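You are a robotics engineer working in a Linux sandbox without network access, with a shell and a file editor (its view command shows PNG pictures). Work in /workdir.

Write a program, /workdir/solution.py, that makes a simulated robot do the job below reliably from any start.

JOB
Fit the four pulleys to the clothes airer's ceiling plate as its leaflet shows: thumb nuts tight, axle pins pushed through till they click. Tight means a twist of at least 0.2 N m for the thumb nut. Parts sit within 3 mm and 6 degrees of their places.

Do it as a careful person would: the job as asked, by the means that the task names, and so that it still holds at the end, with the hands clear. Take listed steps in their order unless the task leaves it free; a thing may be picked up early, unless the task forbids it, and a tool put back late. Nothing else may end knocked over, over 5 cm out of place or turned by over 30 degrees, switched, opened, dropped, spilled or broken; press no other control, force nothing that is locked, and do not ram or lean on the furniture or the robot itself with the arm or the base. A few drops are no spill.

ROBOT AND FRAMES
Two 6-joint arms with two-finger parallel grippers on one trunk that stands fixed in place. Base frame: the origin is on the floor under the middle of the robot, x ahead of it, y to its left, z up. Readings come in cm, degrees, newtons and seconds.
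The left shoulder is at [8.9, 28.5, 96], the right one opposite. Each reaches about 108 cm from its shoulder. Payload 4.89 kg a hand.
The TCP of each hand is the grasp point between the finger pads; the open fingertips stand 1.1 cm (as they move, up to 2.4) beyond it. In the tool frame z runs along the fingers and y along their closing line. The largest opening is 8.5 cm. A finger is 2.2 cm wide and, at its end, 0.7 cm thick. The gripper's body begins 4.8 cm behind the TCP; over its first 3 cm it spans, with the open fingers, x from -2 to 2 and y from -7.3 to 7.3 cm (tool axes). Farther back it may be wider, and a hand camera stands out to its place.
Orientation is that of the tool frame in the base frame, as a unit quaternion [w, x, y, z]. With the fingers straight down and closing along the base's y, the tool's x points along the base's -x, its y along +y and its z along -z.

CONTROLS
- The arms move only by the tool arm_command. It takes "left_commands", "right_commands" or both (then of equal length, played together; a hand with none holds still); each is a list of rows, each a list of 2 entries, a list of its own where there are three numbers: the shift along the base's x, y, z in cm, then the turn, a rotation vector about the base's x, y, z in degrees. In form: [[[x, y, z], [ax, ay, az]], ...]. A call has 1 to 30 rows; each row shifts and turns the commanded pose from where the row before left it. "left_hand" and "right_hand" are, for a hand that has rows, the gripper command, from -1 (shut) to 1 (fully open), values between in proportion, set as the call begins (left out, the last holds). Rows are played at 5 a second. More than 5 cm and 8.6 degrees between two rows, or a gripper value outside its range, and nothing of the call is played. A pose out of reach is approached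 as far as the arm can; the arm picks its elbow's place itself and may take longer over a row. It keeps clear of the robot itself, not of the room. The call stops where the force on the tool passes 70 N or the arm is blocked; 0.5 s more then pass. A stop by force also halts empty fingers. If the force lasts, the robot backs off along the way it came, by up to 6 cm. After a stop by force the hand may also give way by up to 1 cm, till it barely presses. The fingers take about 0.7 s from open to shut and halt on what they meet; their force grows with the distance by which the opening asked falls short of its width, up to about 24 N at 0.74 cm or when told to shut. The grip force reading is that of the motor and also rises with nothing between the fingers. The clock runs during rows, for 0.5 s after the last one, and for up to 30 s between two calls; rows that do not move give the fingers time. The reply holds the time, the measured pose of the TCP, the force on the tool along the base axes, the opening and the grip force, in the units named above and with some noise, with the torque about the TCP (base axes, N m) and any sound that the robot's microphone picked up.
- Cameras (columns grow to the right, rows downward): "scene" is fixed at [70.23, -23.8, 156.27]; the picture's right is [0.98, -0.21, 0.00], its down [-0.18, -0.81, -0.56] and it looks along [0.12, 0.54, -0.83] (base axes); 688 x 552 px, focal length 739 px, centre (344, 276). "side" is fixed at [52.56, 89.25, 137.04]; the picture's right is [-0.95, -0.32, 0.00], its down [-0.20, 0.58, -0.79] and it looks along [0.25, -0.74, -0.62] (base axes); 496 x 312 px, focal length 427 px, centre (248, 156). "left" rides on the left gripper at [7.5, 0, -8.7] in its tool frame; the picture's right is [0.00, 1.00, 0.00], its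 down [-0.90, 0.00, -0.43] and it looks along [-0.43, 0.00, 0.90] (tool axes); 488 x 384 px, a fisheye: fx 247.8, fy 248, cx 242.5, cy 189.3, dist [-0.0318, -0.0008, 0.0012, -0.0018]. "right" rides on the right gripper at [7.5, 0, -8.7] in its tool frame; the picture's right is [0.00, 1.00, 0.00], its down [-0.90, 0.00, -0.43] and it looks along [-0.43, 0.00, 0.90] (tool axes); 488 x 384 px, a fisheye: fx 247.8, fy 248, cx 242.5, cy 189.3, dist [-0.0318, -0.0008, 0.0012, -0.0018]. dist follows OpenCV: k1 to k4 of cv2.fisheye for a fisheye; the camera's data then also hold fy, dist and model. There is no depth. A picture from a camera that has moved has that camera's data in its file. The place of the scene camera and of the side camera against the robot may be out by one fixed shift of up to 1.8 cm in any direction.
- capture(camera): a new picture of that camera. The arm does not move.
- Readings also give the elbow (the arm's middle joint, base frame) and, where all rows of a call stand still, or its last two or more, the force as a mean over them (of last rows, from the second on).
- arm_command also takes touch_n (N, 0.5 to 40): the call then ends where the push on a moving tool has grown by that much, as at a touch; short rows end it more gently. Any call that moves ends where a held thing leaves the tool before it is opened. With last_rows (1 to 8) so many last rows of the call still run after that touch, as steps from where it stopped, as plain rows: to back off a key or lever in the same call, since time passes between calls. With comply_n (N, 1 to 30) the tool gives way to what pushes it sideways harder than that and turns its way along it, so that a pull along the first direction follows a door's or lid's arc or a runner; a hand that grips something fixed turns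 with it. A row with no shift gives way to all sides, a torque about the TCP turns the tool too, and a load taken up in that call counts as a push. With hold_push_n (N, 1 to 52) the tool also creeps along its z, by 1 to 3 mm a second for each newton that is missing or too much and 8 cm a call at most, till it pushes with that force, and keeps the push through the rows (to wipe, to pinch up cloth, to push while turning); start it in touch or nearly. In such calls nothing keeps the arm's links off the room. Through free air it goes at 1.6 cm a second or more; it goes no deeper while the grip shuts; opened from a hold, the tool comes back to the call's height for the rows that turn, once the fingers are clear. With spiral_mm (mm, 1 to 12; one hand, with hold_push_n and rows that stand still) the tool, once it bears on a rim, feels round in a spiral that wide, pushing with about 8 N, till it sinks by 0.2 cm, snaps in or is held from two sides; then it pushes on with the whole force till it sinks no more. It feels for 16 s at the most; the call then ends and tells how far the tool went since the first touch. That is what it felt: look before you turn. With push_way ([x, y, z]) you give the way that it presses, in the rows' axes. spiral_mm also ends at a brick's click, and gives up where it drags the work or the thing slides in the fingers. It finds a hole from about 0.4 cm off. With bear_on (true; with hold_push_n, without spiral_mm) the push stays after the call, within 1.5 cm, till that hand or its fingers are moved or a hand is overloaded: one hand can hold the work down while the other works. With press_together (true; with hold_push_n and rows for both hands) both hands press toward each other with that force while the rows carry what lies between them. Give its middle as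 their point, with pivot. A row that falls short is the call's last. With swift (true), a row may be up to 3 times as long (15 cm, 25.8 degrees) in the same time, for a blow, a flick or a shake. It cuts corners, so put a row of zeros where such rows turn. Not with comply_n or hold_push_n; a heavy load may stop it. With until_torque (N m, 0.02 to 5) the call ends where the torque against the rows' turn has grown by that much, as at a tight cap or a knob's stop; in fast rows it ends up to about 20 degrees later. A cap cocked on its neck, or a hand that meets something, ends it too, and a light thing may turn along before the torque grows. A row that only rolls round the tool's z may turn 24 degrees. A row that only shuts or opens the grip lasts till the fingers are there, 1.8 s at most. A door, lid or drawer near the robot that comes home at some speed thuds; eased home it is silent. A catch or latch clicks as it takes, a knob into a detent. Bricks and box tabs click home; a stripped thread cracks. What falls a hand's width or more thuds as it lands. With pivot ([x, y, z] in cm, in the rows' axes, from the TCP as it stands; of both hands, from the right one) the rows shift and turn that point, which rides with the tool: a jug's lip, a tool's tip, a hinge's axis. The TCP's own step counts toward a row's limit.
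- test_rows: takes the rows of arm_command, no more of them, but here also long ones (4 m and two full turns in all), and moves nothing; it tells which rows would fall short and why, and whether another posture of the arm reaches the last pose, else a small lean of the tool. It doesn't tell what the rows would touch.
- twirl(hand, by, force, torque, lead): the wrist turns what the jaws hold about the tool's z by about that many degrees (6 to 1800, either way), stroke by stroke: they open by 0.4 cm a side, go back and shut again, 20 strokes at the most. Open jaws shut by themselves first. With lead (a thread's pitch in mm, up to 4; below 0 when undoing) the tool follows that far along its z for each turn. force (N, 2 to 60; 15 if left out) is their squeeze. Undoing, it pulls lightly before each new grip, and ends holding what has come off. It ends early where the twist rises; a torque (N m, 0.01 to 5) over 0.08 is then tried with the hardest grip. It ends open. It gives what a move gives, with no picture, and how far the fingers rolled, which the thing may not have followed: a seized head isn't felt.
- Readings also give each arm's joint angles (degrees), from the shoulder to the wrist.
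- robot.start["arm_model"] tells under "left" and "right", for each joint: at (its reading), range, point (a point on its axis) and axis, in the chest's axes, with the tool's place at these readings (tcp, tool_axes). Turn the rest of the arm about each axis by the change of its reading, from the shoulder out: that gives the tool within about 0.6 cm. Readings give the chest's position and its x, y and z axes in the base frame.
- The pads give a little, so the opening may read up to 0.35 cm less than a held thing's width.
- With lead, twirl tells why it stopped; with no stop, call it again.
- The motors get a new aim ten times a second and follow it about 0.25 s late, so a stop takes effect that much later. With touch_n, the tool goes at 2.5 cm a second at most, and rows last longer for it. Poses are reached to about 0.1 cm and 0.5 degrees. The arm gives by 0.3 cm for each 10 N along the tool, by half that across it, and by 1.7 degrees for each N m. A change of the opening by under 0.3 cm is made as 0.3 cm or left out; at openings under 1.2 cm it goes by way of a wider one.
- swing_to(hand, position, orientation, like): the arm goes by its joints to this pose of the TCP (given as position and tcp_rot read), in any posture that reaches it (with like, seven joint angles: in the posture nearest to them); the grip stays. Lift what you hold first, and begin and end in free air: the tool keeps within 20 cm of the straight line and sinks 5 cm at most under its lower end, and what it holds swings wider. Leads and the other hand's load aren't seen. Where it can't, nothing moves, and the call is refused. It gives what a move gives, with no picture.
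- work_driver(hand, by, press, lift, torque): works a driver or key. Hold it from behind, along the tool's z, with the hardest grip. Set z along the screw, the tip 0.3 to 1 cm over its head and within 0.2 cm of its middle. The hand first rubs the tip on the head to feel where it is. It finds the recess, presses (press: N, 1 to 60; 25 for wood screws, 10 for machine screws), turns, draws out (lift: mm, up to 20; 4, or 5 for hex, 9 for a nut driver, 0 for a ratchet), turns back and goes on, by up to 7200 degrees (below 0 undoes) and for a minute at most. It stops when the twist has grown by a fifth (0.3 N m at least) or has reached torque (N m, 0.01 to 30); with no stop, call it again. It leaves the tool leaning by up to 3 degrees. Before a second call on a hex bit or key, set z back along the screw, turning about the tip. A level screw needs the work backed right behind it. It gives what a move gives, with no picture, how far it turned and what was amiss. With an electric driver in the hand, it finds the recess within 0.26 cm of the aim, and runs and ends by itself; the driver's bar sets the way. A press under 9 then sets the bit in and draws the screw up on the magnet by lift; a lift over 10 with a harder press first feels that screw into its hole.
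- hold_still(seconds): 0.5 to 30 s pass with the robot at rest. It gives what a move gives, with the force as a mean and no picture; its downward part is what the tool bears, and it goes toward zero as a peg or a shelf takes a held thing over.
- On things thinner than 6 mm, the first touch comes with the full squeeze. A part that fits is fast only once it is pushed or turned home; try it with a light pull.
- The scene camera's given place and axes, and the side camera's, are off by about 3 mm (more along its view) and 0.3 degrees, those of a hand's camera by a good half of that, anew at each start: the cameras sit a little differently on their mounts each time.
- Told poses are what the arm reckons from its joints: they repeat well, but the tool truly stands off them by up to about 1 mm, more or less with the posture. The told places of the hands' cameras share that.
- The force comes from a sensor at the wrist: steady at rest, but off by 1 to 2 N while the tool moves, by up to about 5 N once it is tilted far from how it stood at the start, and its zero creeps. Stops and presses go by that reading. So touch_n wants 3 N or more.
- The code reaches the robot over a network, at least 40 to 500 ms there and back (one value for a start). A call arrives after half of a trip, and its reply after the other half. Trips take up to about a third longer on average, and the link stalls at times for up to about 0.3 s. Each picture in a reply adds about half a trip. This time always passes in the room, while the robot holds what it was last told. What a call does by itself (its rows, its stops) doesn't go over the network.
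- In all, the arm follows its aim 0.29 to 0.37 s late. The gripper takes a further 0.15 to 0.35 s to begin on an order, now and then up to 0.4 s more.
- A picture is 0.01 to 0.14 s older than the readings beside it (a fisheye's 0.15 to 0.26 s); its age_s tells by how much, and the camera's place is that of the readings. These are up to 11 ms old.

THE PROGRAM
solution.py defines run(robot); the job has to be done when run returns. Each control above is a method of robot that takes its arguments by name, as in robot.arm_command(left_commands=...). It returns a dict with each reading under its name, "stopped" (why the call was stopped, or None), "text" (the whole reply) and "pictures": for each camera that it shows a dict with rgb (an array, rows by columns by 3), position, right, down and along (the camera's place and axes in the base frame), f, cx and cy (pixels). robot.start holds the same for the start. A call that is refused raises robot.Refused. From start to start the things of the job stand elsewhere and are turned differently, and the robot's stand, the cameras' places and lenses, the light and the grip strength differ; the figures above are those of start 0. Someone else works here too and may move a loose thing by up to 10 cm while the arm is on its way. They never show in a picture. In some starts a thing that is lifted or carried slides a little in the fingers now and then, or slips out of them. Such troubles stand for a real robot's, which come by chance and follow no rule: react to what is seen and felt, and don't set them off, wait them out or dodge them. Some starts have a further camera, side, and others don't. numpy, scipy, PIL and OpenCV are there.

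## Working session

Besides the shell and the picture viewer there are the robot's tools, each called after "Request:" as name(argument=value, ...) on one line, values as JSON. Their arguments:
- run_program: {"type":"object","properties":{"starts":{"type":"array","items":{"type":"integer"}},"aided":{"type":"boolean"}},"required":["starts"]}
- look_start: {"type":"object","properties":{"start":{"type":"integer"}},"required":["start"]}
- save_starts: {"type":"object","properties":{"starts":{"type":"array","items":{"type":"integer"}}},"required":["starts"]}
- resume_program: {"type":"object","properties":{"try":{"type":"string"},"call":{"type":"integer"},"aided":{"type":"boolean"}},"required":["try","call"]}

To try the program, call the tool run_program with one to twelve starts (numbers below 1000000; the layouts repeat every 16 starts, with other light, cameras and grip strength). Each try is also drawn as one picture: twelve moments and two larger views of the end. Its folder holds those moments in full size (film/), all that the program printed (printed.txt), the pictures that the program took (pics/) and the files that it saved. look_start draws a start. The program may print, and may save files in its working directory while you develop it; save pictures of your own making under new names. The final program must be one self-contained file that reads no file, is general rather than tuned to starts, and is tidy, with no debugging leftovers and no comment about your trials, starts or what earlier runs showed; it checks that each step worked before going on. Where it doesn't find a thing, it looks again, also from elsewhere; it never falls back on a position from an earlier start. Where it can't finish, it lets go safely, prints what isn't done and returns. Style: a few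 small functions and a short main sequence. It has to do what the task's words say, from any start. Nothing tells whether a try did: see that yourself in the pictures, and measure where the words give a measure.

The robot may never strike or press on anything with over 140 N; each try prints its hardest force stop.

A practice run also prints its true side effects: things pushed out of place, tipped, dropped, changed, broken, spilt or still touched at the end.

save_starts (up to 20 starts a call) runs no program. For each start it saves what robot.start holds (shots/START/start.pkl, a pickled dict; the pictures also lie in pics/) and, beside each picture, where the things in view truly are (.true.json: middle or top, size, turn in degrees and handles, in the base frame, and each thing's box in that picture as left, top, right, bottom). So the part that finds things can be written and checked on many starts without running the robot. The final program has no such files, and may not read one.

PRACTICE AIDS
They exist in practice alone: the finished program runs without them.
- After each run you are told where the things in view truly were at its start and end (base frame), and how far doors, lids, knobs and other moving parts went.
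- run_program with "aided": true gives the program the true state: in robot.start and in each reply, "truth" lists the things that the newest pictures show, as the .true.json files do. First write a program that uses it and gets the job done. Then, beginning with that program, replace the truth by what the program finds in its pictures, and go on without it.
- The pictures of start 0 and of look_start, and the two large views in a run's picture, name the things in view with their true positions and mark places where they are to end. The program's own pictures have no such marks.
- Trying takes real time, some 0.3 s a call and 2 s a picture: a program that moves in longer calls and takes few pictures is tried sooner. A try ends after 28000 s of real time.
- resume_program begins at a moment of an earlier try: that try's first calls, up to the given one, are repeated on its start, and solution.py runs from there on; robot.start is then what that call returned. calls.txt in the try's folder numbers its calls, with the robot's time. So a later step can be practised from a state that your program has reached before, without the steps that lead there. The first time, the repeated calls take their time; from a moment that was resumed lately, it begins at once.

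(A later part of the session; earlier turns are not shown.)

View /workdir/v/m0.png

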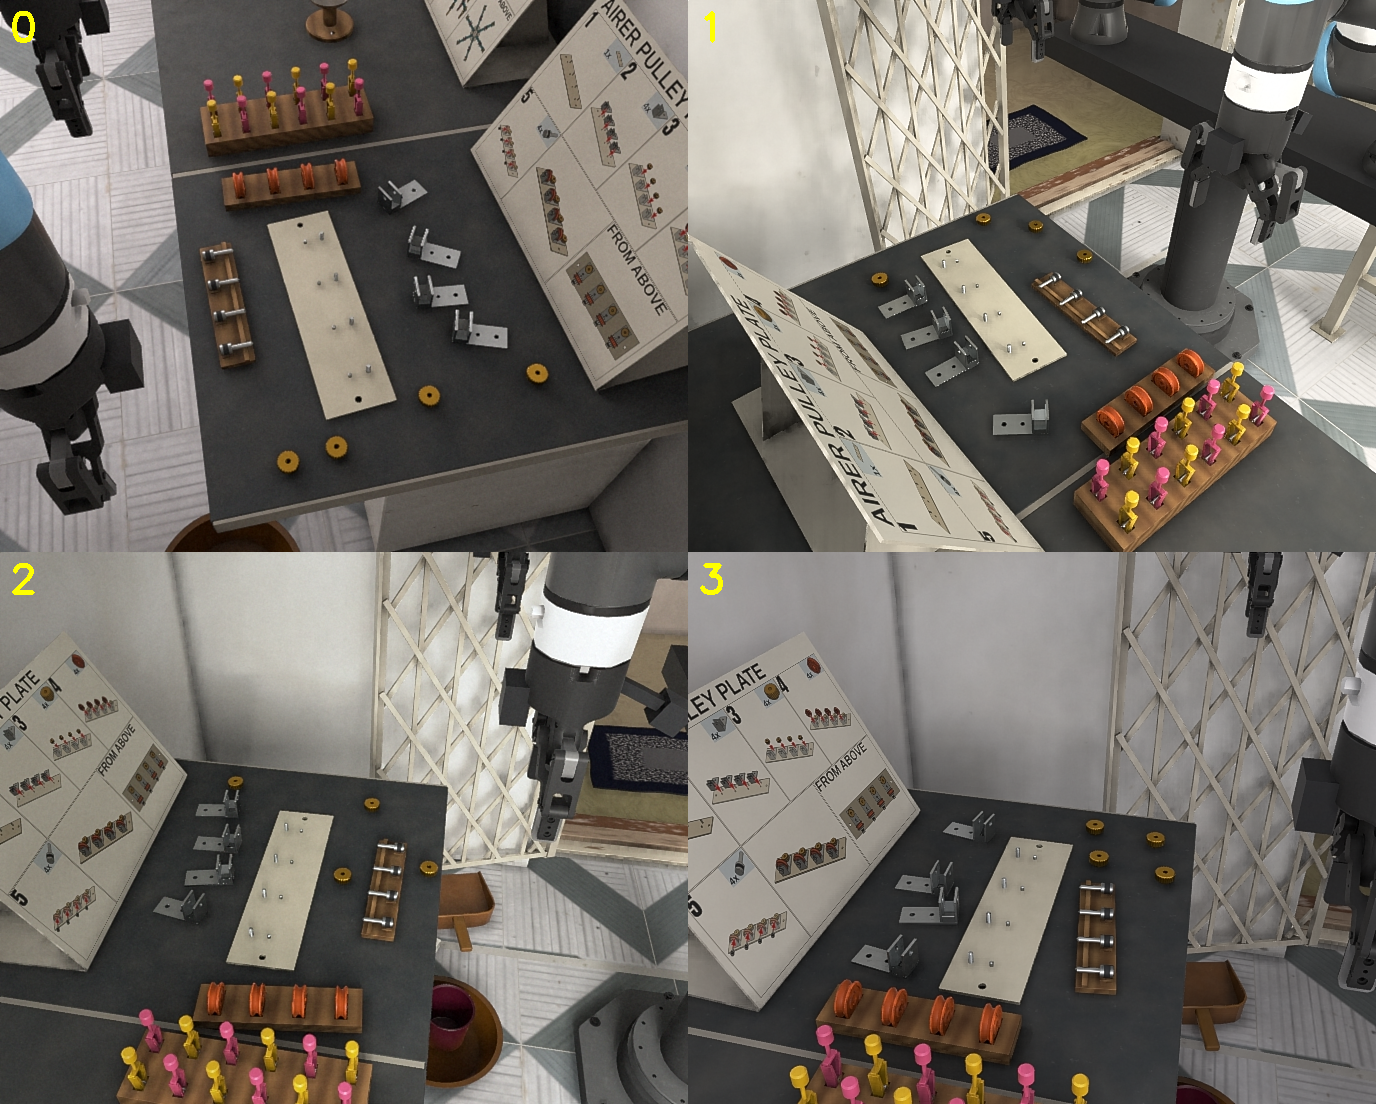

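View /workdir/v/m1.png

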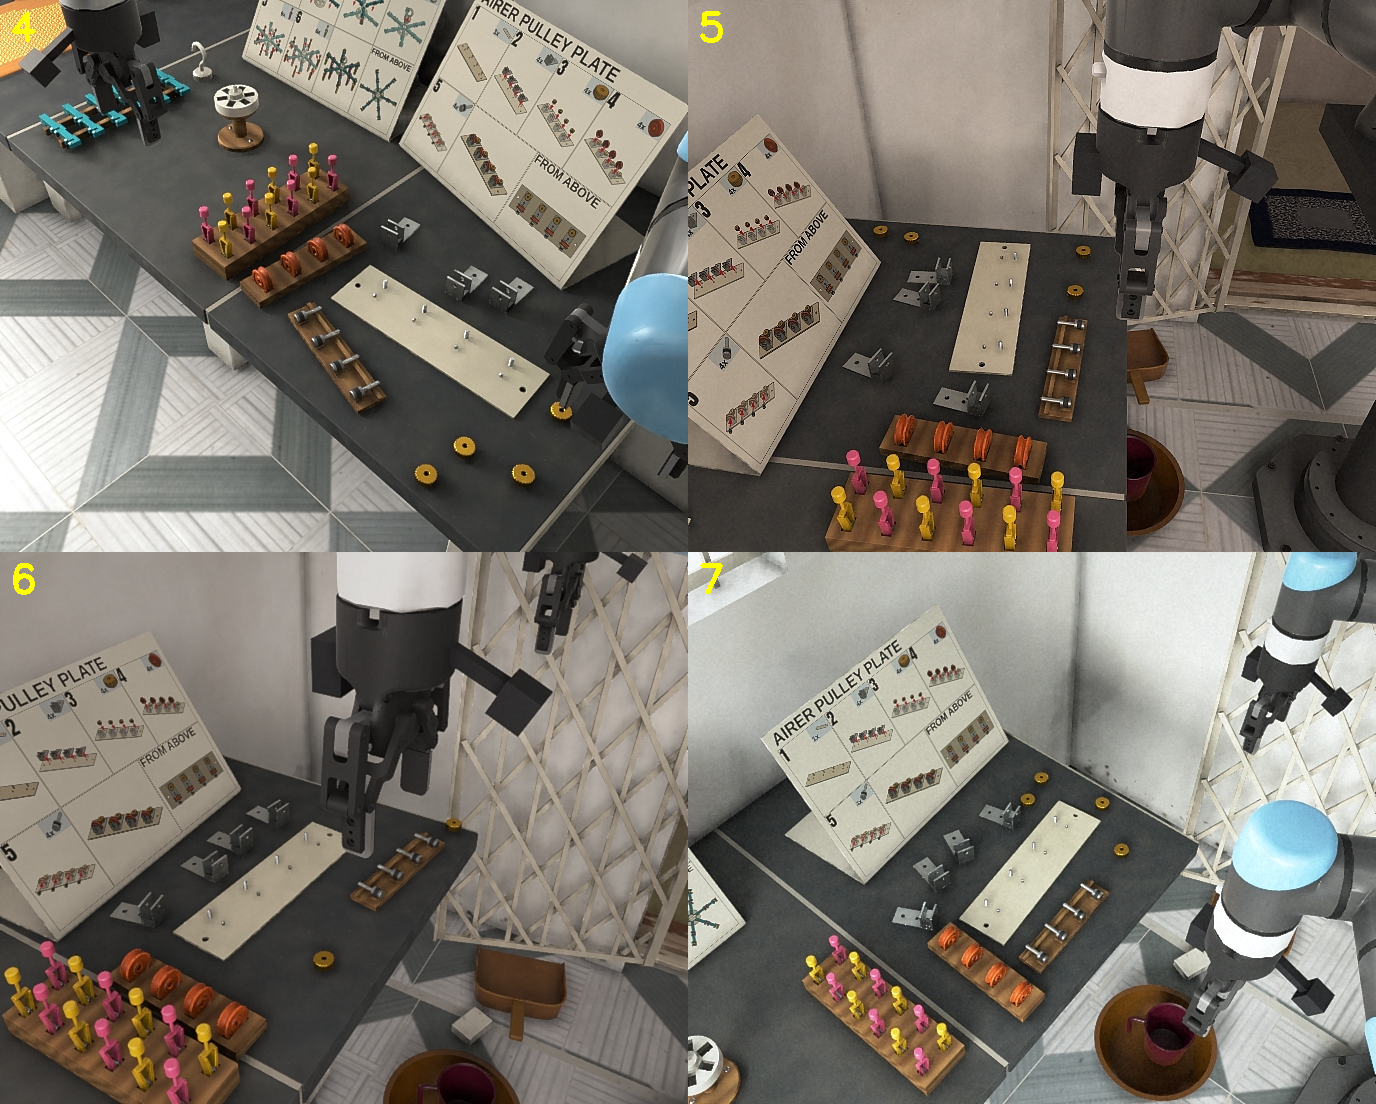

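View /workdir/v/m2.png

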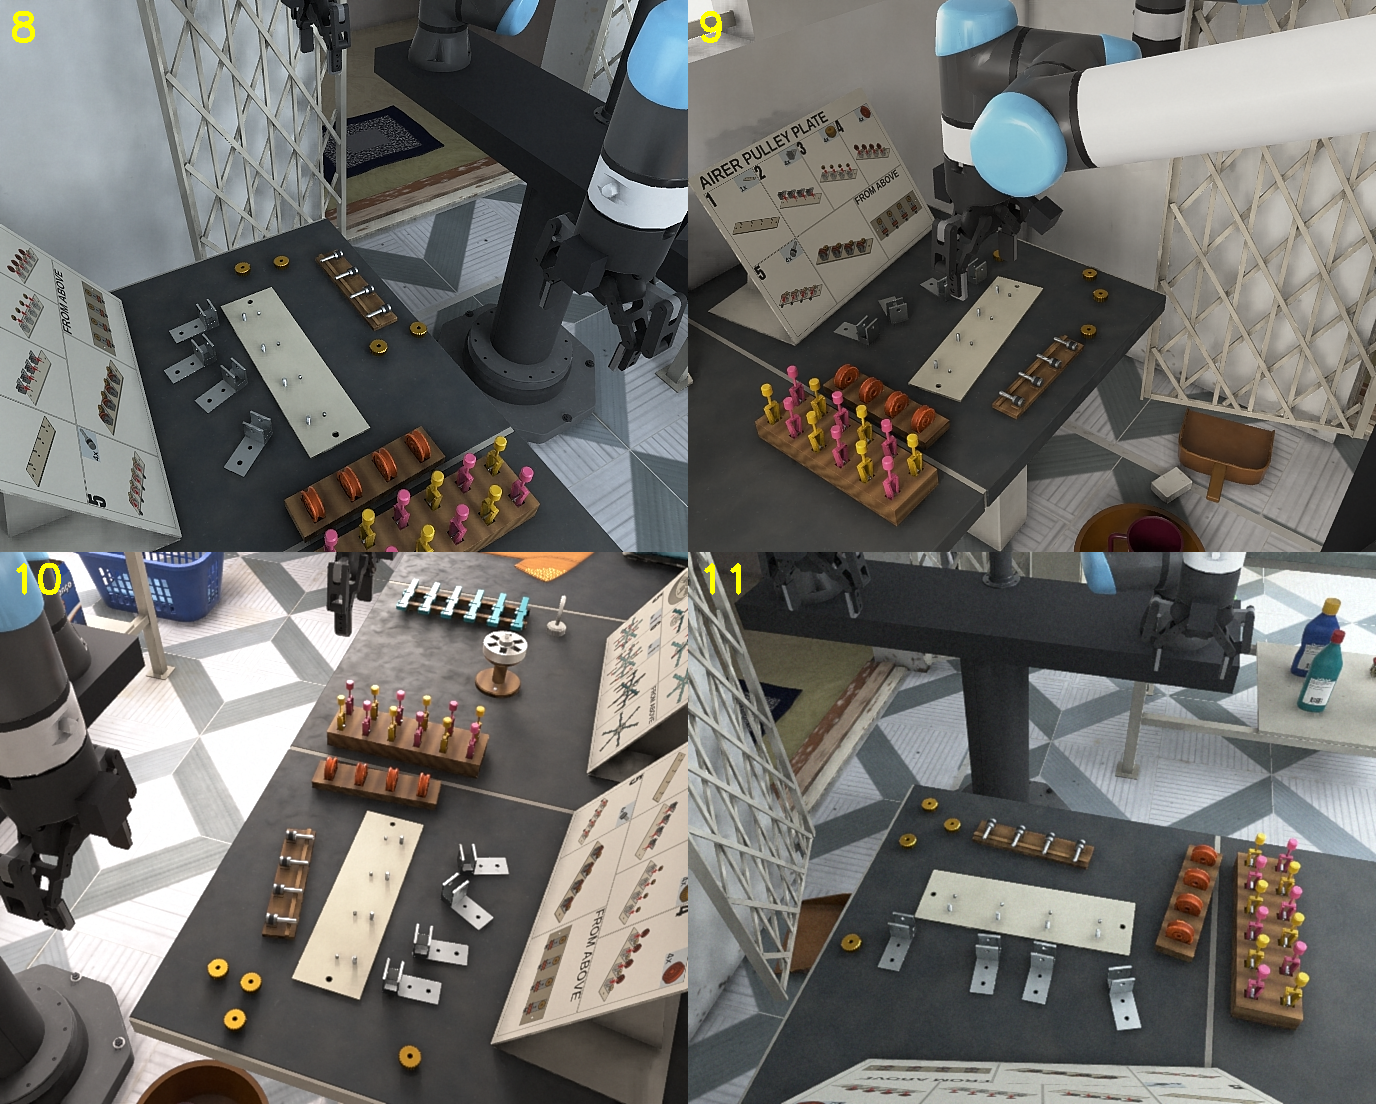

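View /workdir/v/m3.png

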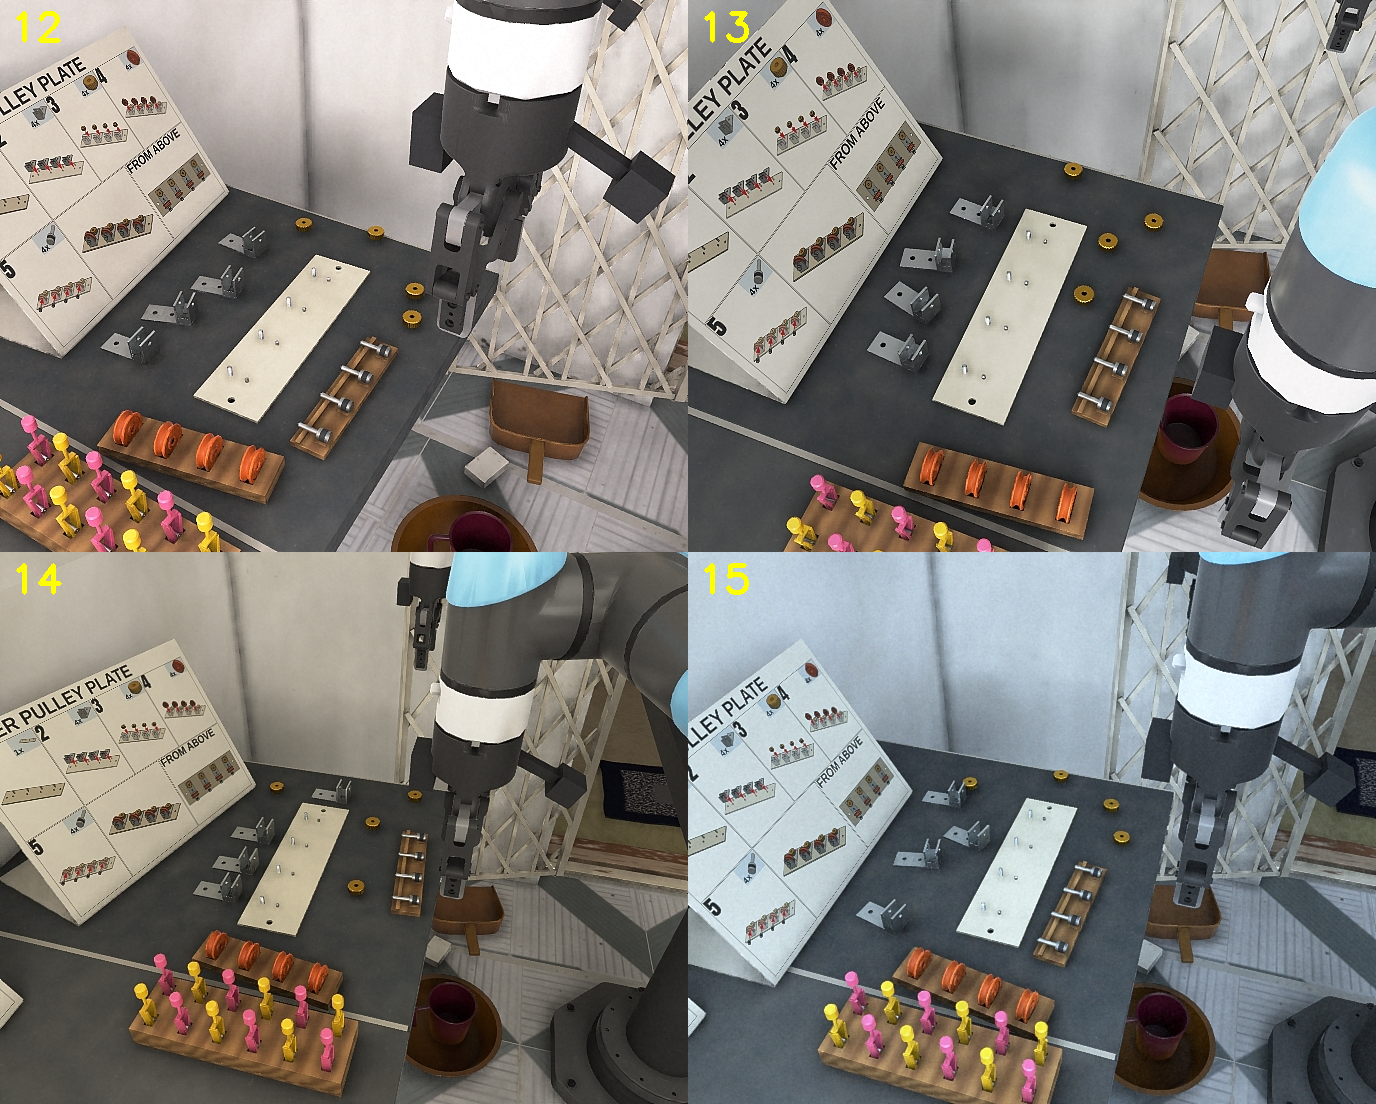

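```bash
cd /workdir; python3 -c "
import json,glob
for s in range(16):
    T={}
    for f in glob.glob(f'shots/{s}/pics/*.true.json'):
        for t in json.load(open(f))['things']:
            T[(t['name'],tuple(t['centre']))]=t
    print('---',s)
    for n in sorted({k[0] for k in T}):
        print(' ',n,{tuple(t['size']) for k,t in T.items() if k[0]==n},' '.join(f\"({t['centre'][0]},{t['centre'][1]},{t['centre'][2]}|{t['yaw']:.0f})\" for k,t in sorted(T.items()) if k[0]==n))
"
```

```text
--- 0
  axle pin {(1.4, 1.4, 4.2)} (65.4,37.0,73.5|-88) (65.5,32.0,73.5|-88) (65.7,27.0,73.5|-88)
  ceiling plate {(31.0, 9.0, 1.9)} (78.5,26.3,72.9|-86)
  pulley wheel {(3.7, 3.7, 1.3)} (69.9,47.8,74.4|-92) (74.9,47.6,74.4|-92) (79.9,47.4,74.4|-92) (84.9,47.3,74.4|-92)
  pulley yoke {(3.0, 3.4, 7.0)} (93.1,42.5,73.7|-67) (93.7,24.6,73.7|-96) (94.8,31.6,73.7|-120) (97.0,17.8,73.7|-110)
  thumb nut {(2.6, 2.6, 1.4)} (69.7,6.0,72.7|-36) (75.6,6.5,72.7|133) (88.0,10.5,72.7|164) (102.0,10.6,72.7|-117)
--- 1
  axle pin {(1.4, 1.4, 4.2)} (71.2,36.1,73.5|-87) (71.5,31.1,73.5|-87) (71.7,26.1,73.5|-87)
  ceiling plate {(31.0, 9.0, 1.9)} (81.7,18.0,72.9|-95)
  pulley wheel {(3.7, 3.7, 1.3)} (67.2,46.5,74.4|-89) (72.2,46.6,74.4|-89) (77.2,46.7,74.4|-89) (82.2,46.8,74.4|-89)
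  pulley yoke {(3.0, 3.4, 7.0)} (90.7,39.2,73.7|-125) (92.6,10.5,73.7|-92) (92.8,18.5,73.7|-102) (93.0,26.1,73.7|-90)
  thumb nut {(2.6, 2.6, 1.4)} (62.8,19.3,72.7|-38) (64.5,7.8,72.7|122) (70.8,0.4,72.7|-91) (93.2,4.1,72.7|123)
--- 2
  axle pin {(1.4, 1.4, 4.2)} (68.1,15.0,73.5|-90) (68.1,20.0,73.5|-90) (68.1,25.0,73.5|-90)
  ceiling plate {(31.0, 9.0, 1.9)} (82.5,18.5,72.9|-89)
  pulley wheel {(3.7, 3.7, 1.3)} (70.7,38.9,74.4|-83) (75.7,39.6,74.4|-83) (80.7,40.2,74.4|-83) (85.6,40.9,74.4|-83)
  pulley yoke {(3.0, 3.4, 7.0)} (93.9,19.7,73.7|-77) (94.9,12.6,73.7|-86) (95.8,26.5,73.7|-99) (97.4,4.6,73.7|-81)
  thumb nut {(2.6, 2.6, 1.4)} (62.0,13.3,72.7|-133) (72.3,-0.2,72.7|32) (74.4,16.8,72.7|-71) (96.4,-2.3,72.7|19)
--- 3
  axle pin {(1.4, 1.4, 4.2)} (74.8,27.6,73.5|-82) (75.5,22.6,73.5|-82) (76.2,17.6,73.5|-82)
  ceiling plate {(31.0, 9.0, 1.9)} (86.3,17.5,72.9|-90)
  pulley wheel {(3.7, 3.7, 1.3)} (83.4,38.2,74.4|-89) (88.4,38.3,74.4|-89) (93.4,38.3,74.4|-89) (98.4,38.4,74.4|-89)
  pulley yoke {(3.0, 3.4, 7.0)} (96.1,21.2,73.7|-77) (97.0,2.0,73.7|-101) (98.2,30.1,73.7|-98) (98.8,15.6,73.7|-89)
  thumb nut {(2.6, 2.6, 1.4)} (68.6,7.0,72.7|124) (70.6,-1.3,72.7|-2) (77.6,5.2,72.7|-53) (79.4,-2.6,72.7|-119)
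--- 4
  axle pin {(1.4, 1.4, 4.2)} (67.1,22.5,73.5|-104) (68.3,27.4,73.5|-104) (69.5,32.2,73.5|-104)
  ceiling plate {(31.0, 9.0, 1.9)} (80.0,17.7,72.9|-86)
  pulley wheel {(3.7, 3.7, 1.3)} (68.7,41.0,74.4|-96) (73.6,40.4,74.4|-96) (78.6,39.9,74.4|-96) (83.6,39.3,74.4|-96)
  pulley yoke {(3.0, 3.4, 7.0)} (90.8,20.7,73.7|-85) (91.6,3.4,73.7|-70) (92.1,35.0,73.7|-81) (93.6,14.6,73.7|-89)
  thumb nut {(2.6, 2.6, 1.4)} (62.4,4.4,72.7|4) (68.5,3.5,72.7|-130) (70.4,-3.7,72.7|-116) (81.1,-1.9,72.7|-104)
--- 5
  axle pin {(1.4, 1.4, 4.2)} (68.9,21.9,73.5|-93) (69.2,26.9,73.5|-93) (69.5,31.9,73.5|-93)
  ceiling plate {(31.0, 9.0, 1.9)} (81.1,11.6,72.9|92)
  pulley wheel {(3.7, 3.7, 1.3)} (72.7,40.9,74.4|-95) (77.6,40.4,74.4|-95) (82.6,40.0,74.4|-95) (87.6,39.5,74.4|-95)
  pulley yoke {(3.0, 3.4, 7.0)} (82.1,32.5,73.7|-100) (92.7,7.2,73.7|-87) (93.5,12.8,73.7|-104) (96.4,28.0,73.7|-108)
  thumb nut {(2.6, 2.6, 1.4)} (67.7,-2.0,72.7|-20) (68.4,8.8,72.7|-176) (98.5,-2.6,72.7|134) (104.6,-3.9,72.7|-136)
--- 6
  axle pin {(1.4, 1.4, 4.2)} (66.7,14.2,73.5|-97) (67.3,19.2,73.5|-97) (68.0,24.1,73.5|-97)
  ceiling plate {(31.0, 9.0, 1.9)} (81.4,28.4,72.9|-94)
  pulley wheel {(3.7, 3.7, 1.3)} (70.1,52.1,74.4|-92) (75.1,51.9,74.4|-92) (80.1,51.7,74.4|-92) (85.1,51.5,74.4|-92)
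  pulley yoke {(3.0, 3.4, 7.0)} (92.1,14.8,73.7|-96) (92.1,31.1,73.7|-94) (93.0,23.9,73.7|-90) (93.4,43.3,73.7|-77)
  thumb nut {(2.6, 2.6, 1.4)} (64.0,2.5,72.7|-80) (66.8,38.5,72.7|84) (77.9,8.4,72.7|28) (85.0,6.6,72.7|27)
--- 7
  axle pin {(1.4, 1.4, 4.2)} (68.1,42.6,73.5|-89) (68.2,37.6,73.5|-89) (68.3,32.6,73.5|-89)
  ceiling plate {(31.0, 9.0, 1.9)} (79.5,29.3,72.9|-84)
  pulley wheel {(3.7, 3.7, 1.3)} (65.1,49.8,74.4|-91) (70.1,49.8,74.4|-91) (75.1,49.7,74.4|-91) (80.1,49.6,74.4|-91)
  pulley yoke {(3.0, 3.4, 7.0)} (88.0,49.7,73.7|-63) (91.6,24.2,73.7|-76) (92.2,41.5,73.7|-101) (92.7,34.1,73.7|-113)
  thumb nut {(2.6, 2.6, 1.4)} (69.6,17.1,72.7|144) (78.6,10.4,72.7|-97) (89.8,18.4,72.7|-12) (91.2,12.5,72.7|-157)
--- 8
  axle pin {(1.4, 1.4, 4.2)} (60.5,18.1,73.5|-89) (60.6,8.1,73.5|-89) (60.6,13.1,73.5|-89)
  ceiling plate {(31.0, 9.0, 1.9)} (76.5,19.3,72.9|-89)
  pulley wheel {(3.7, 3.7, 1.3)} (68.8,41.0,74.4|-89) (73.8,41.1,74.4|-89) (78.8,41.2,74.4|-89) (83.8,41.3,74.4|-89)
  pulley yoke {(3.0, 3.4, 7.0)} (86.3,6.0,73.7|-86) (87.0,19.5,73.7|-73) (87.2,29.8,73.7|-55) (89.2,12.8,73.7|-81)
  thumb nut {(2.6, 2.6, 1.4)} (56.8,23.9,72.7|-86) (63.9,23.9,72.7|136) (68.4,-0.3,72.7|168) (74.8,-2.0,72.7|-152)
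--- 9
  axle pin {(1.4, 1.4, 4.2)} (61.7,34.2,73.5|-89) (61.8,24.2,73.5|-89) (61.8,29.2,73.5|-89)
  ceiling plate {(31.0, 9.0, 1.9)} (75.4,23.6,72.9|-79)
  pulley wheel {(3.7, 3.7, 1.3)} (68.7,45.5,74.4|-90) (73.7,45.5,74.4|-90) (78.7,45.5,74.4|-90) (83.7,45.5,74.4|-90)
  pulley yoke {(3.0, 3.4, 7.0)} (88.0,11.7,73.7|-90) (88.9,18.3,73.7|-99) (91.5,27.4,73.7|-118) (92.1,35.5,73.7|-81)
  thumb nut {(2.6, 2.6, 1.4)} (60.6,14.0,72.7|17) (64.0,4.3,72.7|-178) (68.9,-0.1,72.7|-10) (85.9,4.1,72.7|170)
--- 10
  axle pin {(1.4, 1.4, 4.2)} (59.8,24.3,73.5|-78) (60.8,19.4,73.5|-78) (61.9,14.5,73.5|-78)
  ceiling plate {(31.0, 9.0, 1.9)} (71.7,17.9,72.9|-91)
  pulley wheel {(3.7, 3.7, 1.3)} (59.5,38.6,74.4|-86) (64.5,39.0,74.4|-86) (69.5,39.3,74.4|-86) (74.5,39.7,74.4|-86)
  pulley yoke {(3.0, 3.4, 7.0)} (81.8,6.1,73.7|-86) (83.9,12.5,73.7|-82) (85.7,20.4,73.7|-120) (86.4,28.4,73.7|-70)
  thumb nut {(2.6, 2.6, 1.4)} (57.9,0.3,72.7|-171) (62.7,-0.1,72.7|-6) (62.9,-5.4,72.7|113) (83.9,-3.1,72.7|-90)
--- 11
  axle pin {(1.4, 1.4, 4.2)} (64.5,22.6,73.5|-94) (64.9,27.6,73.5|-94) (65.3,32.5,73.5|-94)
  ceiling plate {(31.0, 9.0, 1.9)} (77.2,27.1,72.9|-88)
  pulley wheel {(3.7, 3.7, 1.3)} (62.6,51.5,74.4|-100) (67.5,50.7,74.4|-100) (72.4,49.8,74.4|-100) (77.4,49.0,74.4|-100)
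  pulley yoke {(3.0, 3.4, 7.0)} (87.4,11.2,73.7|-89) (87.5,31.5,73.7|-90) (87.9,24.2,73.7|-84) (88.5,42.9,73.7|-70)
  thumb nut {(2.6, 2.6, 1.4)} (60.5,6.3,72.7|-22) (64.1,11.5,72.7|5) (69.0,5.7,72.7|100) (88.7,5.1,72.7|81)
--- 12
  axle pin {(1.4, 1.4, 4.2)} (63.0,35.2,73.5|-89) (63.1,25.2,73.5|-89) (63.1,30.2,73.5|-89)
  ceiling plate {(31.0, 9.0, 1.9)} (75.1,21.3,72.9|-87)
  pulley wheel {(3.7, 3.7, 1.3)} (65.9,42.8,74.4|-79) (70.8,43.7,74.4|-79) (75.8,44.7,74.4|-79) (80.7,45.6,74.4|-79)
  pulley yoke {(3.0, 3.4, 7.0)} (88.7,19.3,73.7|-77) (90.8,27.2,73.7|-70) (91.0,34.7,73.7|-84) (91.5,9.5,73.7|-92)
  thumb nut {(2.6, 2.6, 1.4)} (61.6,12.5,72.7|170) (63.7,7.1,72.7|166) (74.9,-2.6,72.7|180) (85.7,1.0,72.7|47)
--- 13
  axle pin {(1.4, 1.4, 4.2)} (67.2,17.0,73.5|-94) (67.5,22.0,73.5|-94) (67.9,26.9,73.5|-94)
  ceiling plate {(31.0, 9.0, 1.9)} (81.3,17.5,72.9|-90)
  pulley wheel {(3.7, 3.7, 1.3)} (67.0,39.6,74.4|-85) (71.9,40.1,74.4|-85) (76.9,40.5,74.4|-85) (81.9,41.0,74.4|-85)
  pulley yoke {(3.0, 3.4, 7.0)} (91.8,5.2,73.7|-95) (92.4,28.6,73.7|-95) (93.9,21.5,73.7|-105) (94.8,14.7,73.7|-76)
  thumb nut {(2.6, 2.6, 1.4)} (68.4,-1.3,72.7|91) (73.2,4.1,72.7|89) (73.6,13.3,72.7|-32) (81.7,-6.6,72.7|-60)
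--- 14
  axle pin {(1.4, 1.4, 4.2)} (59.4,28.5,73.5|-85) (59.8,23.5,73.5|-85) (60.2,18.5,73.5|-85)
  ceiling plate {(31.0, 9.0, 1.9)} (78.0,23.2,72.9|-90)
  pulley wheel {(3.7, 3.7, 1.3)} (67.7,46.4,74.4|-96) (72.7,45.8,74.4|-96) (77.6,45.2,74.4|-96) (82.6,44.7,74.4|-96)
  pulley yoke {(3.0, 3.4, 7.0)} (78.0,4.0,73.7|-91) (87.8,26.9,73.7|-89) (88.0,18.9,73.7|-90) (88.0,33.3,73.7|-90)
  thumb nut {(2.6, 2.6, 1.4)} (62.5,1.0,72.7|174) (67.3,27.5,72.7|9) (68.4,11.1,72.7|123) (88.6,5.0,72.7|-94)
--- 15
  axle pin {(1.4, 1.4, 4.2)} (65.4,26.4,73.5|-95) (65.8,31.4,73.5|-95) (66.3,36.4,73.5|-95)
  ceiling plate {(31.0, 9.0, 1.9)} (74.9,21.6,72.9|-91)
  pulley wheel {(3.7, 3.7, 1.3)} (66.5,46.9,74.4|-98) (71.5,46.2,74.4|-98) (76.4,45.6,74.4|-98) (81.4,44.9,74.4|-98)
  pulley yoke {(3.0, 3.4, 7.0)} (85.3,18.7,73.7|-103) (90.5,37.7,73.7|-103) (90.6,25.5,73.7|-77) (92.7,10.2,73.7|-87)
  thumb nut {(2.6, 2.6, 1.4)} (61.5,12.3,72.7|137) (64.7,4.6,72.7|155) (74.9,-1.2,72.7|27) (89.7,5.6,72.7|-4)
```

```bash
cd /workdir; cat > dev/crop.py <<'E'
import sys,cv2
f,x0,y0,x1,y1,k,o=sys.argv[1:8]
im=cv2.imread(f)[int(y0):int(y1),int(x0):int(x1)]
cv2.imwrite(o,cv2.resize(im,None,fx=float(k),fy=float(k),interpolation=cv2.INTER_CUBIC))
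E
python3 -c "
import pickle,cv2
for s in range(16):
    d=pickle.load(open(f'shots/{s}/start.pkl','rb'))
    for c,p in d['pictures'].items(): cv2.imwrite(f'shots/{s}/{c}.png',p['rgb'][:,:,::-1])
"
python3 dev/crop.py shots/4/scene.png 390 0 688 300 4 v/a.png; python3 dev/crop.py shots/10/scene.png 230 190 530 480 4 v/b.png
```

```text
(no output)
```

View /workdir/v/a.png

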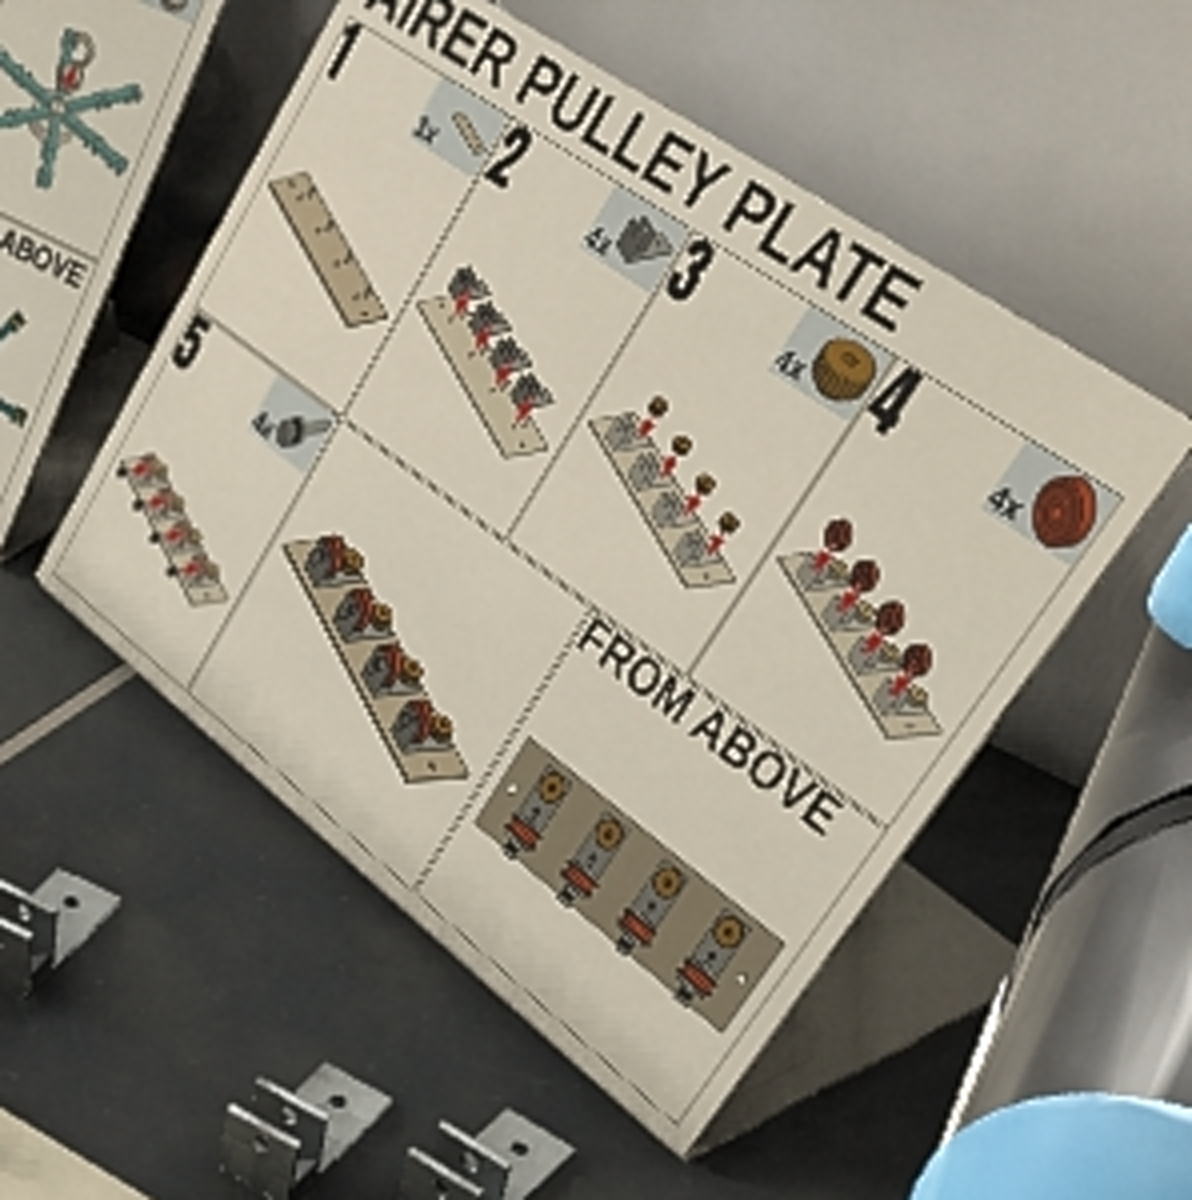

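View /workdir/v/b.png

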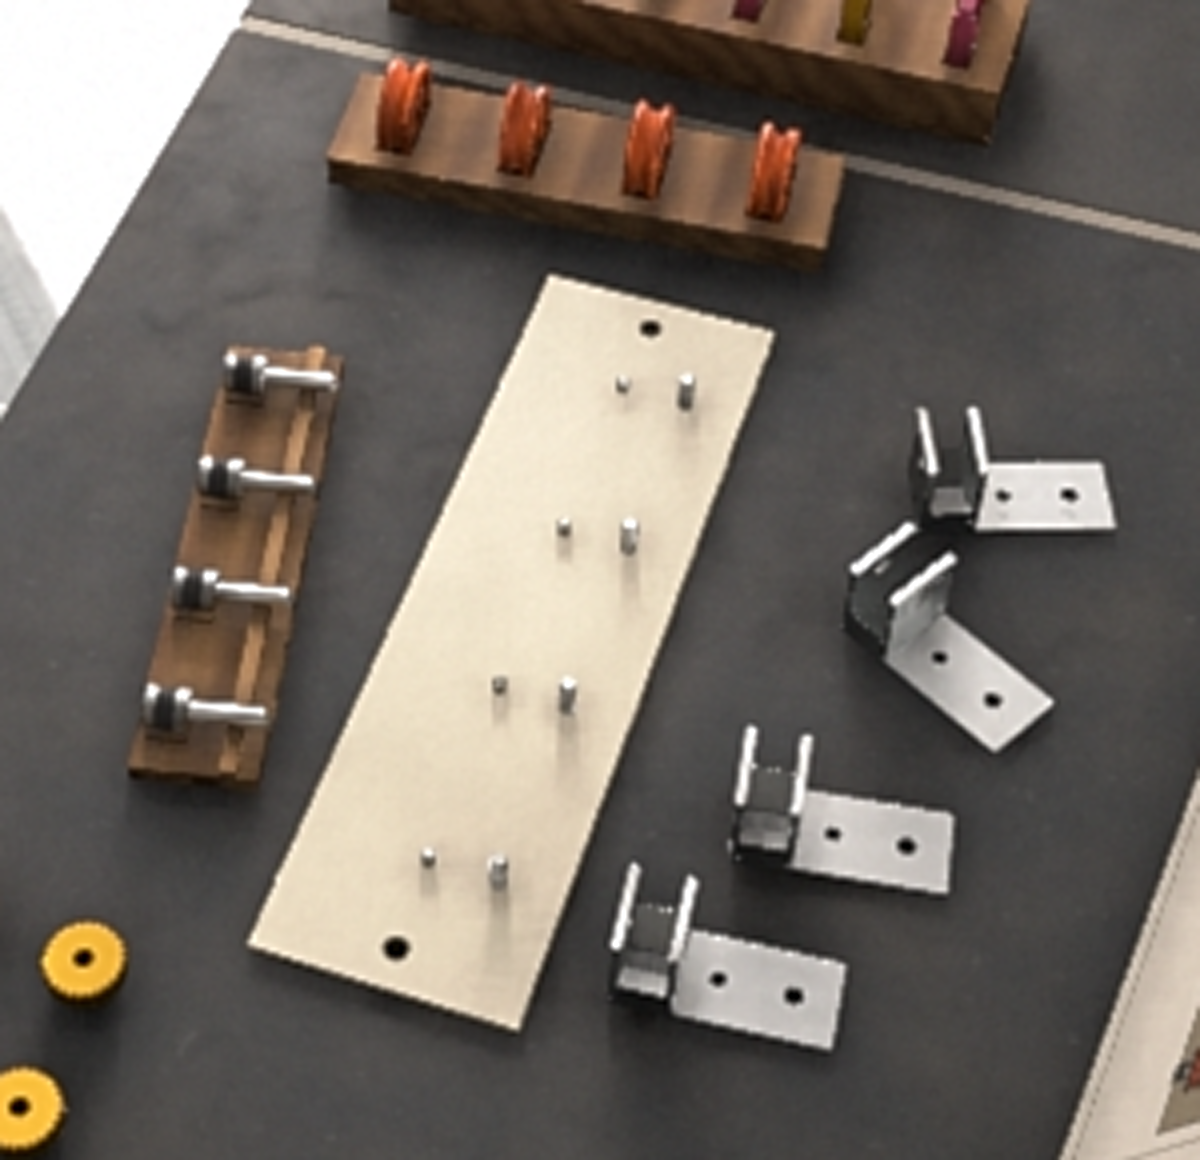

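```bash
cd /workdir; cat > dev/base.py <<'E'
import numpy as np, cv2
from scipy.spatial.transform import Rotation as Rot
DOWN = np.diag([-1.0, 1.0, -1.0])
def rv(v): return Rot.from_rotvec(np.radians(np.asarray(v,float))).as_matrix()
def rz(a): return rv([0,0,a])
def ry(a): return rv([0,a,0])
def rx(a): return rv([a,0,0])
def logr(R): return np.degrees(Rot.from_matrix(R).as_rotvec())
def quat(q): return Rot.from_quat([q[1],q[2],q[3],q[0]]).as_matrix()
class Kin:
    def __init__(s,start,hand):
        m=start['arm_model'][hand]; k=[0,1,3,4,5,6]
        s.k=k
        s.at=np.array(m['at'])[k]; s.rng=np.array(m['range'])[k]
        C=np.array(start['chest axes']).T; c=np.array(start['chest position'])
        s.pt=np.array(m['point'])[k]@C.T+c; s.ax=np.array(m['axis'])[k]@C.T; s.ax/=np.linalg.norm(s.ax,axis=1)[:,None]
        s.p0=C@m['tcp']+c; s.R0=C@np.array(m['tool_axes']).T
    def fk(s,q):
        R=np.eye(3);t=np.zeros(3);P=[];A=[]
        for i in range(6):
            p=R@s.pt[i]+t;a=R@s.ax[i];P.append(p);A.append(a)
            Q=cv2.Rodrigues(a*np.radians(q[i]-s.at[i]))[0]
            R=Q@R;t=Q@(t-p)+p
        return R@s.p0+t,R@s.R0,np.array(P),np.array(A)
    def ik(s,p,R,q=None):
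        q=np.array(s.at if q is None else q,float)
        for it in range(60):
            pp,RR,P,A=s.fk(q)
            e=np.r_[p-pp,20*cv2.Rodrigues(R@RR.T)[0].ravel()]
            if np.linalg.norm(e)<0.01: return q
            J=np.vstack([np.cross(A,pp-P).T,20*A.T])
            d=np.degrees(np.linalg.solve(J.T@J+0.3*np.eye(6),J.T@e))
            q+=d*min(1,20/np.abs(d).max()); q[2]=max(q[2],2)
        return None
E
cat > dev/reach.py <<'E'
import pickle,json,glob,sys
sys.path.insert(0,'dev')
from base import *
for s in range(16):
    d=pickle.load(open(f'shots/{s}/start.pkl','rb'))
    K={h:Kin(d,h) for h in('left','right')}
    T={}
    for f in glob.glob(f'shots/{s}/pics/*.true.json'):
        for t in json.load(open(f))['things']: T[(t['name'],tuple(t['centre']))]=t
    out=[]
    for k,t in sorted(T.items()):
        p=np.array(t['centre'])
        if 'yoke' in k[0]: a=np.radians(t['yaw']+90); p=p-2.4*np.array([np.cos(a),np.sin(a),0])+[0,0,1]
        elif 'plate' in k[0]:
            a=np.radians(t['yaw']); p=p+10.5*np.array([np.cos(a),np.sin(a),0])*np.sign(-np.sin(a))+[3,0,1]
        elif 'pin' in k[0]: continue
        r=[]
        for h in K:
            b=K[h].pt[0]; u=(p-b)[:2]; az=np.degrees(np.arctan2(u[1],u[0]))
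            for tilt in range(0,75,5):
                q=K[h].ik(p,rz(az)@ry(-tilt)@DOWN)
                if q is not None and q[2]>12: break
            r.append(tilt)
        if min(r)>0 or 'plate' in k[0] or ('yoke' in k[0] and r[0]>0): out.append(f"{k[0][-5:]}{p[:2].round()}{r}")
    print(s,*out)
E
python3 dev/reach.py
```

```text
0 plate[82. 16.][0, 10] b nut[102.  11.][25, 70]
1 plate[84.  8.][0, 5] b nut[93.  4.][10, 20]
2 plate[86.  8.][0, 5]  yoke[95.  4.][15, 25] b nut[96. -2.][25, 20]
3 plate[89.  7.][0, 15] wheel[98. 38.][5, 70]  yoke[95.  2.][15, 20]  yoke[96. 16.][5, 70]
4 plate[84.  7.][0, 0]
5 plate[84.  1.][0, 0] b nut[98. -3.][30, 25] b nut[105.  -4.][70, 50]
6 plate[84. 18.][0, 15]
7 plate[84. 19.][0, 20]
8 plate[80.  9.][0, 0]
9 plate[80. 13.][0, 5]
10 plate[75.  7.][0, 0]
11 plate[81. 17.][0, 10]
12 plate[79. 11.][0, 0]
13 plate[84.  7.][0, 5]
14 plate[81. 13.][0, 5]
15 plate[78. 11.][0, 0]
```

```bash
cd /workdir; cat > dev/e1.py <<'E'
import pickle
class Arm:
    def __init__(s,robot,hand):
        s.r=robot;s.h=hand;s.last=robot.start;s.k=Kin(robot.start,hand)
    def pose(s): return np.array(s.last[s.h+'_position']),quat(s.last[s.h+'_tcp_rot'])
    def go(s,p,R,grip=None,**kw):
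        p0,R0=s.pose(); d=np.array(p,float)-p0; w=logr(R@R0.T)
        n=int(max(1,np.ceil(np.linalg.norm(d)/3.5),np.ceil(np.linalg.norm(w)/8)))
        a={s.h+'_commands':[[list(d/n),list(w/n)]]*n}
        if grip is not None:a[s.h+'_hand']=grip
        s.last=s.r.arm_command(**a,**kw)
        p1,R1=s.pose()
        print('go',np.round(p,2),'err',(p1-p).round(2),logr(R1@R.T).round(2),s.last['stopped'],s.last['time'],s.last[s.h+'_joint angles'],list(s.last.get('pictures',{})))
        return s.last
log=[]
def shot(robot,c,tag):
    r=robot.capture(camera=c); log.append((tag,c,r)); return r
def run(robot):
    L=Arm(robot,'left')
    r=L.go([80,28,97],DOWN); print(r['text']); r=shot(robot,'left','over'); print(r['text']); print(r.keys()); print(r['pictures']['left'].keys())
    L.go([85,28,100],ry(-35)@DOWN); shot(robot,'left','leaf')
    L.go([92,28,95],ry(-35)@DOWN); shot(robot,'left','leaf')
    for p,yaw,t in [([91,41.5,84],23,0),([91,41.5,79],23,0),([93,42,79],-60,0),([93,42,79],-20,0),([93,42,80],110,0),([93,42,80],70,0),([88,40.5,77],23,20),
        ([80,37,80],4,0),([81,37,76.5],4,0),([80,30,77],4,0),([80,30,77],-86,0),([80,30,77],94,0),([80,23,77],4,0),([81,16,77],4,0),([78,26,86],4,0),
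        ([75.6,6.5,77],0,0),([74,6.5,77],0,25),([65.5,30,78],0,0),([65.5,32,77.5],-90,0),([65.5,32,77.5],90,0),([70,47.8,82],0,0),([70,46.8,80],-30,0),([75,46,83],90,0)]:
        L.go(p,rz(yaw)@ry(-t)@DOWN); shot(robot,'left','close')
    L.go([78,28,85],DOWN)
    for g in (0.5,0,-0.3,-0.6,-0.8,-1):
        L.go([78,28,85],DOWN,grip=g); r=robot.hold_still(seconds=1); print(g,r['left_width'],r['left_grasp_force']); shot(robot,'left','grip')
    shot(robot,'scene','grip');shot(robot,'side','grip')
    pickle.dump(log,open('log.pkl','wb'))
E
cat dev/base.py dev/e1.py > solution.py
```

```text
(no output)
```

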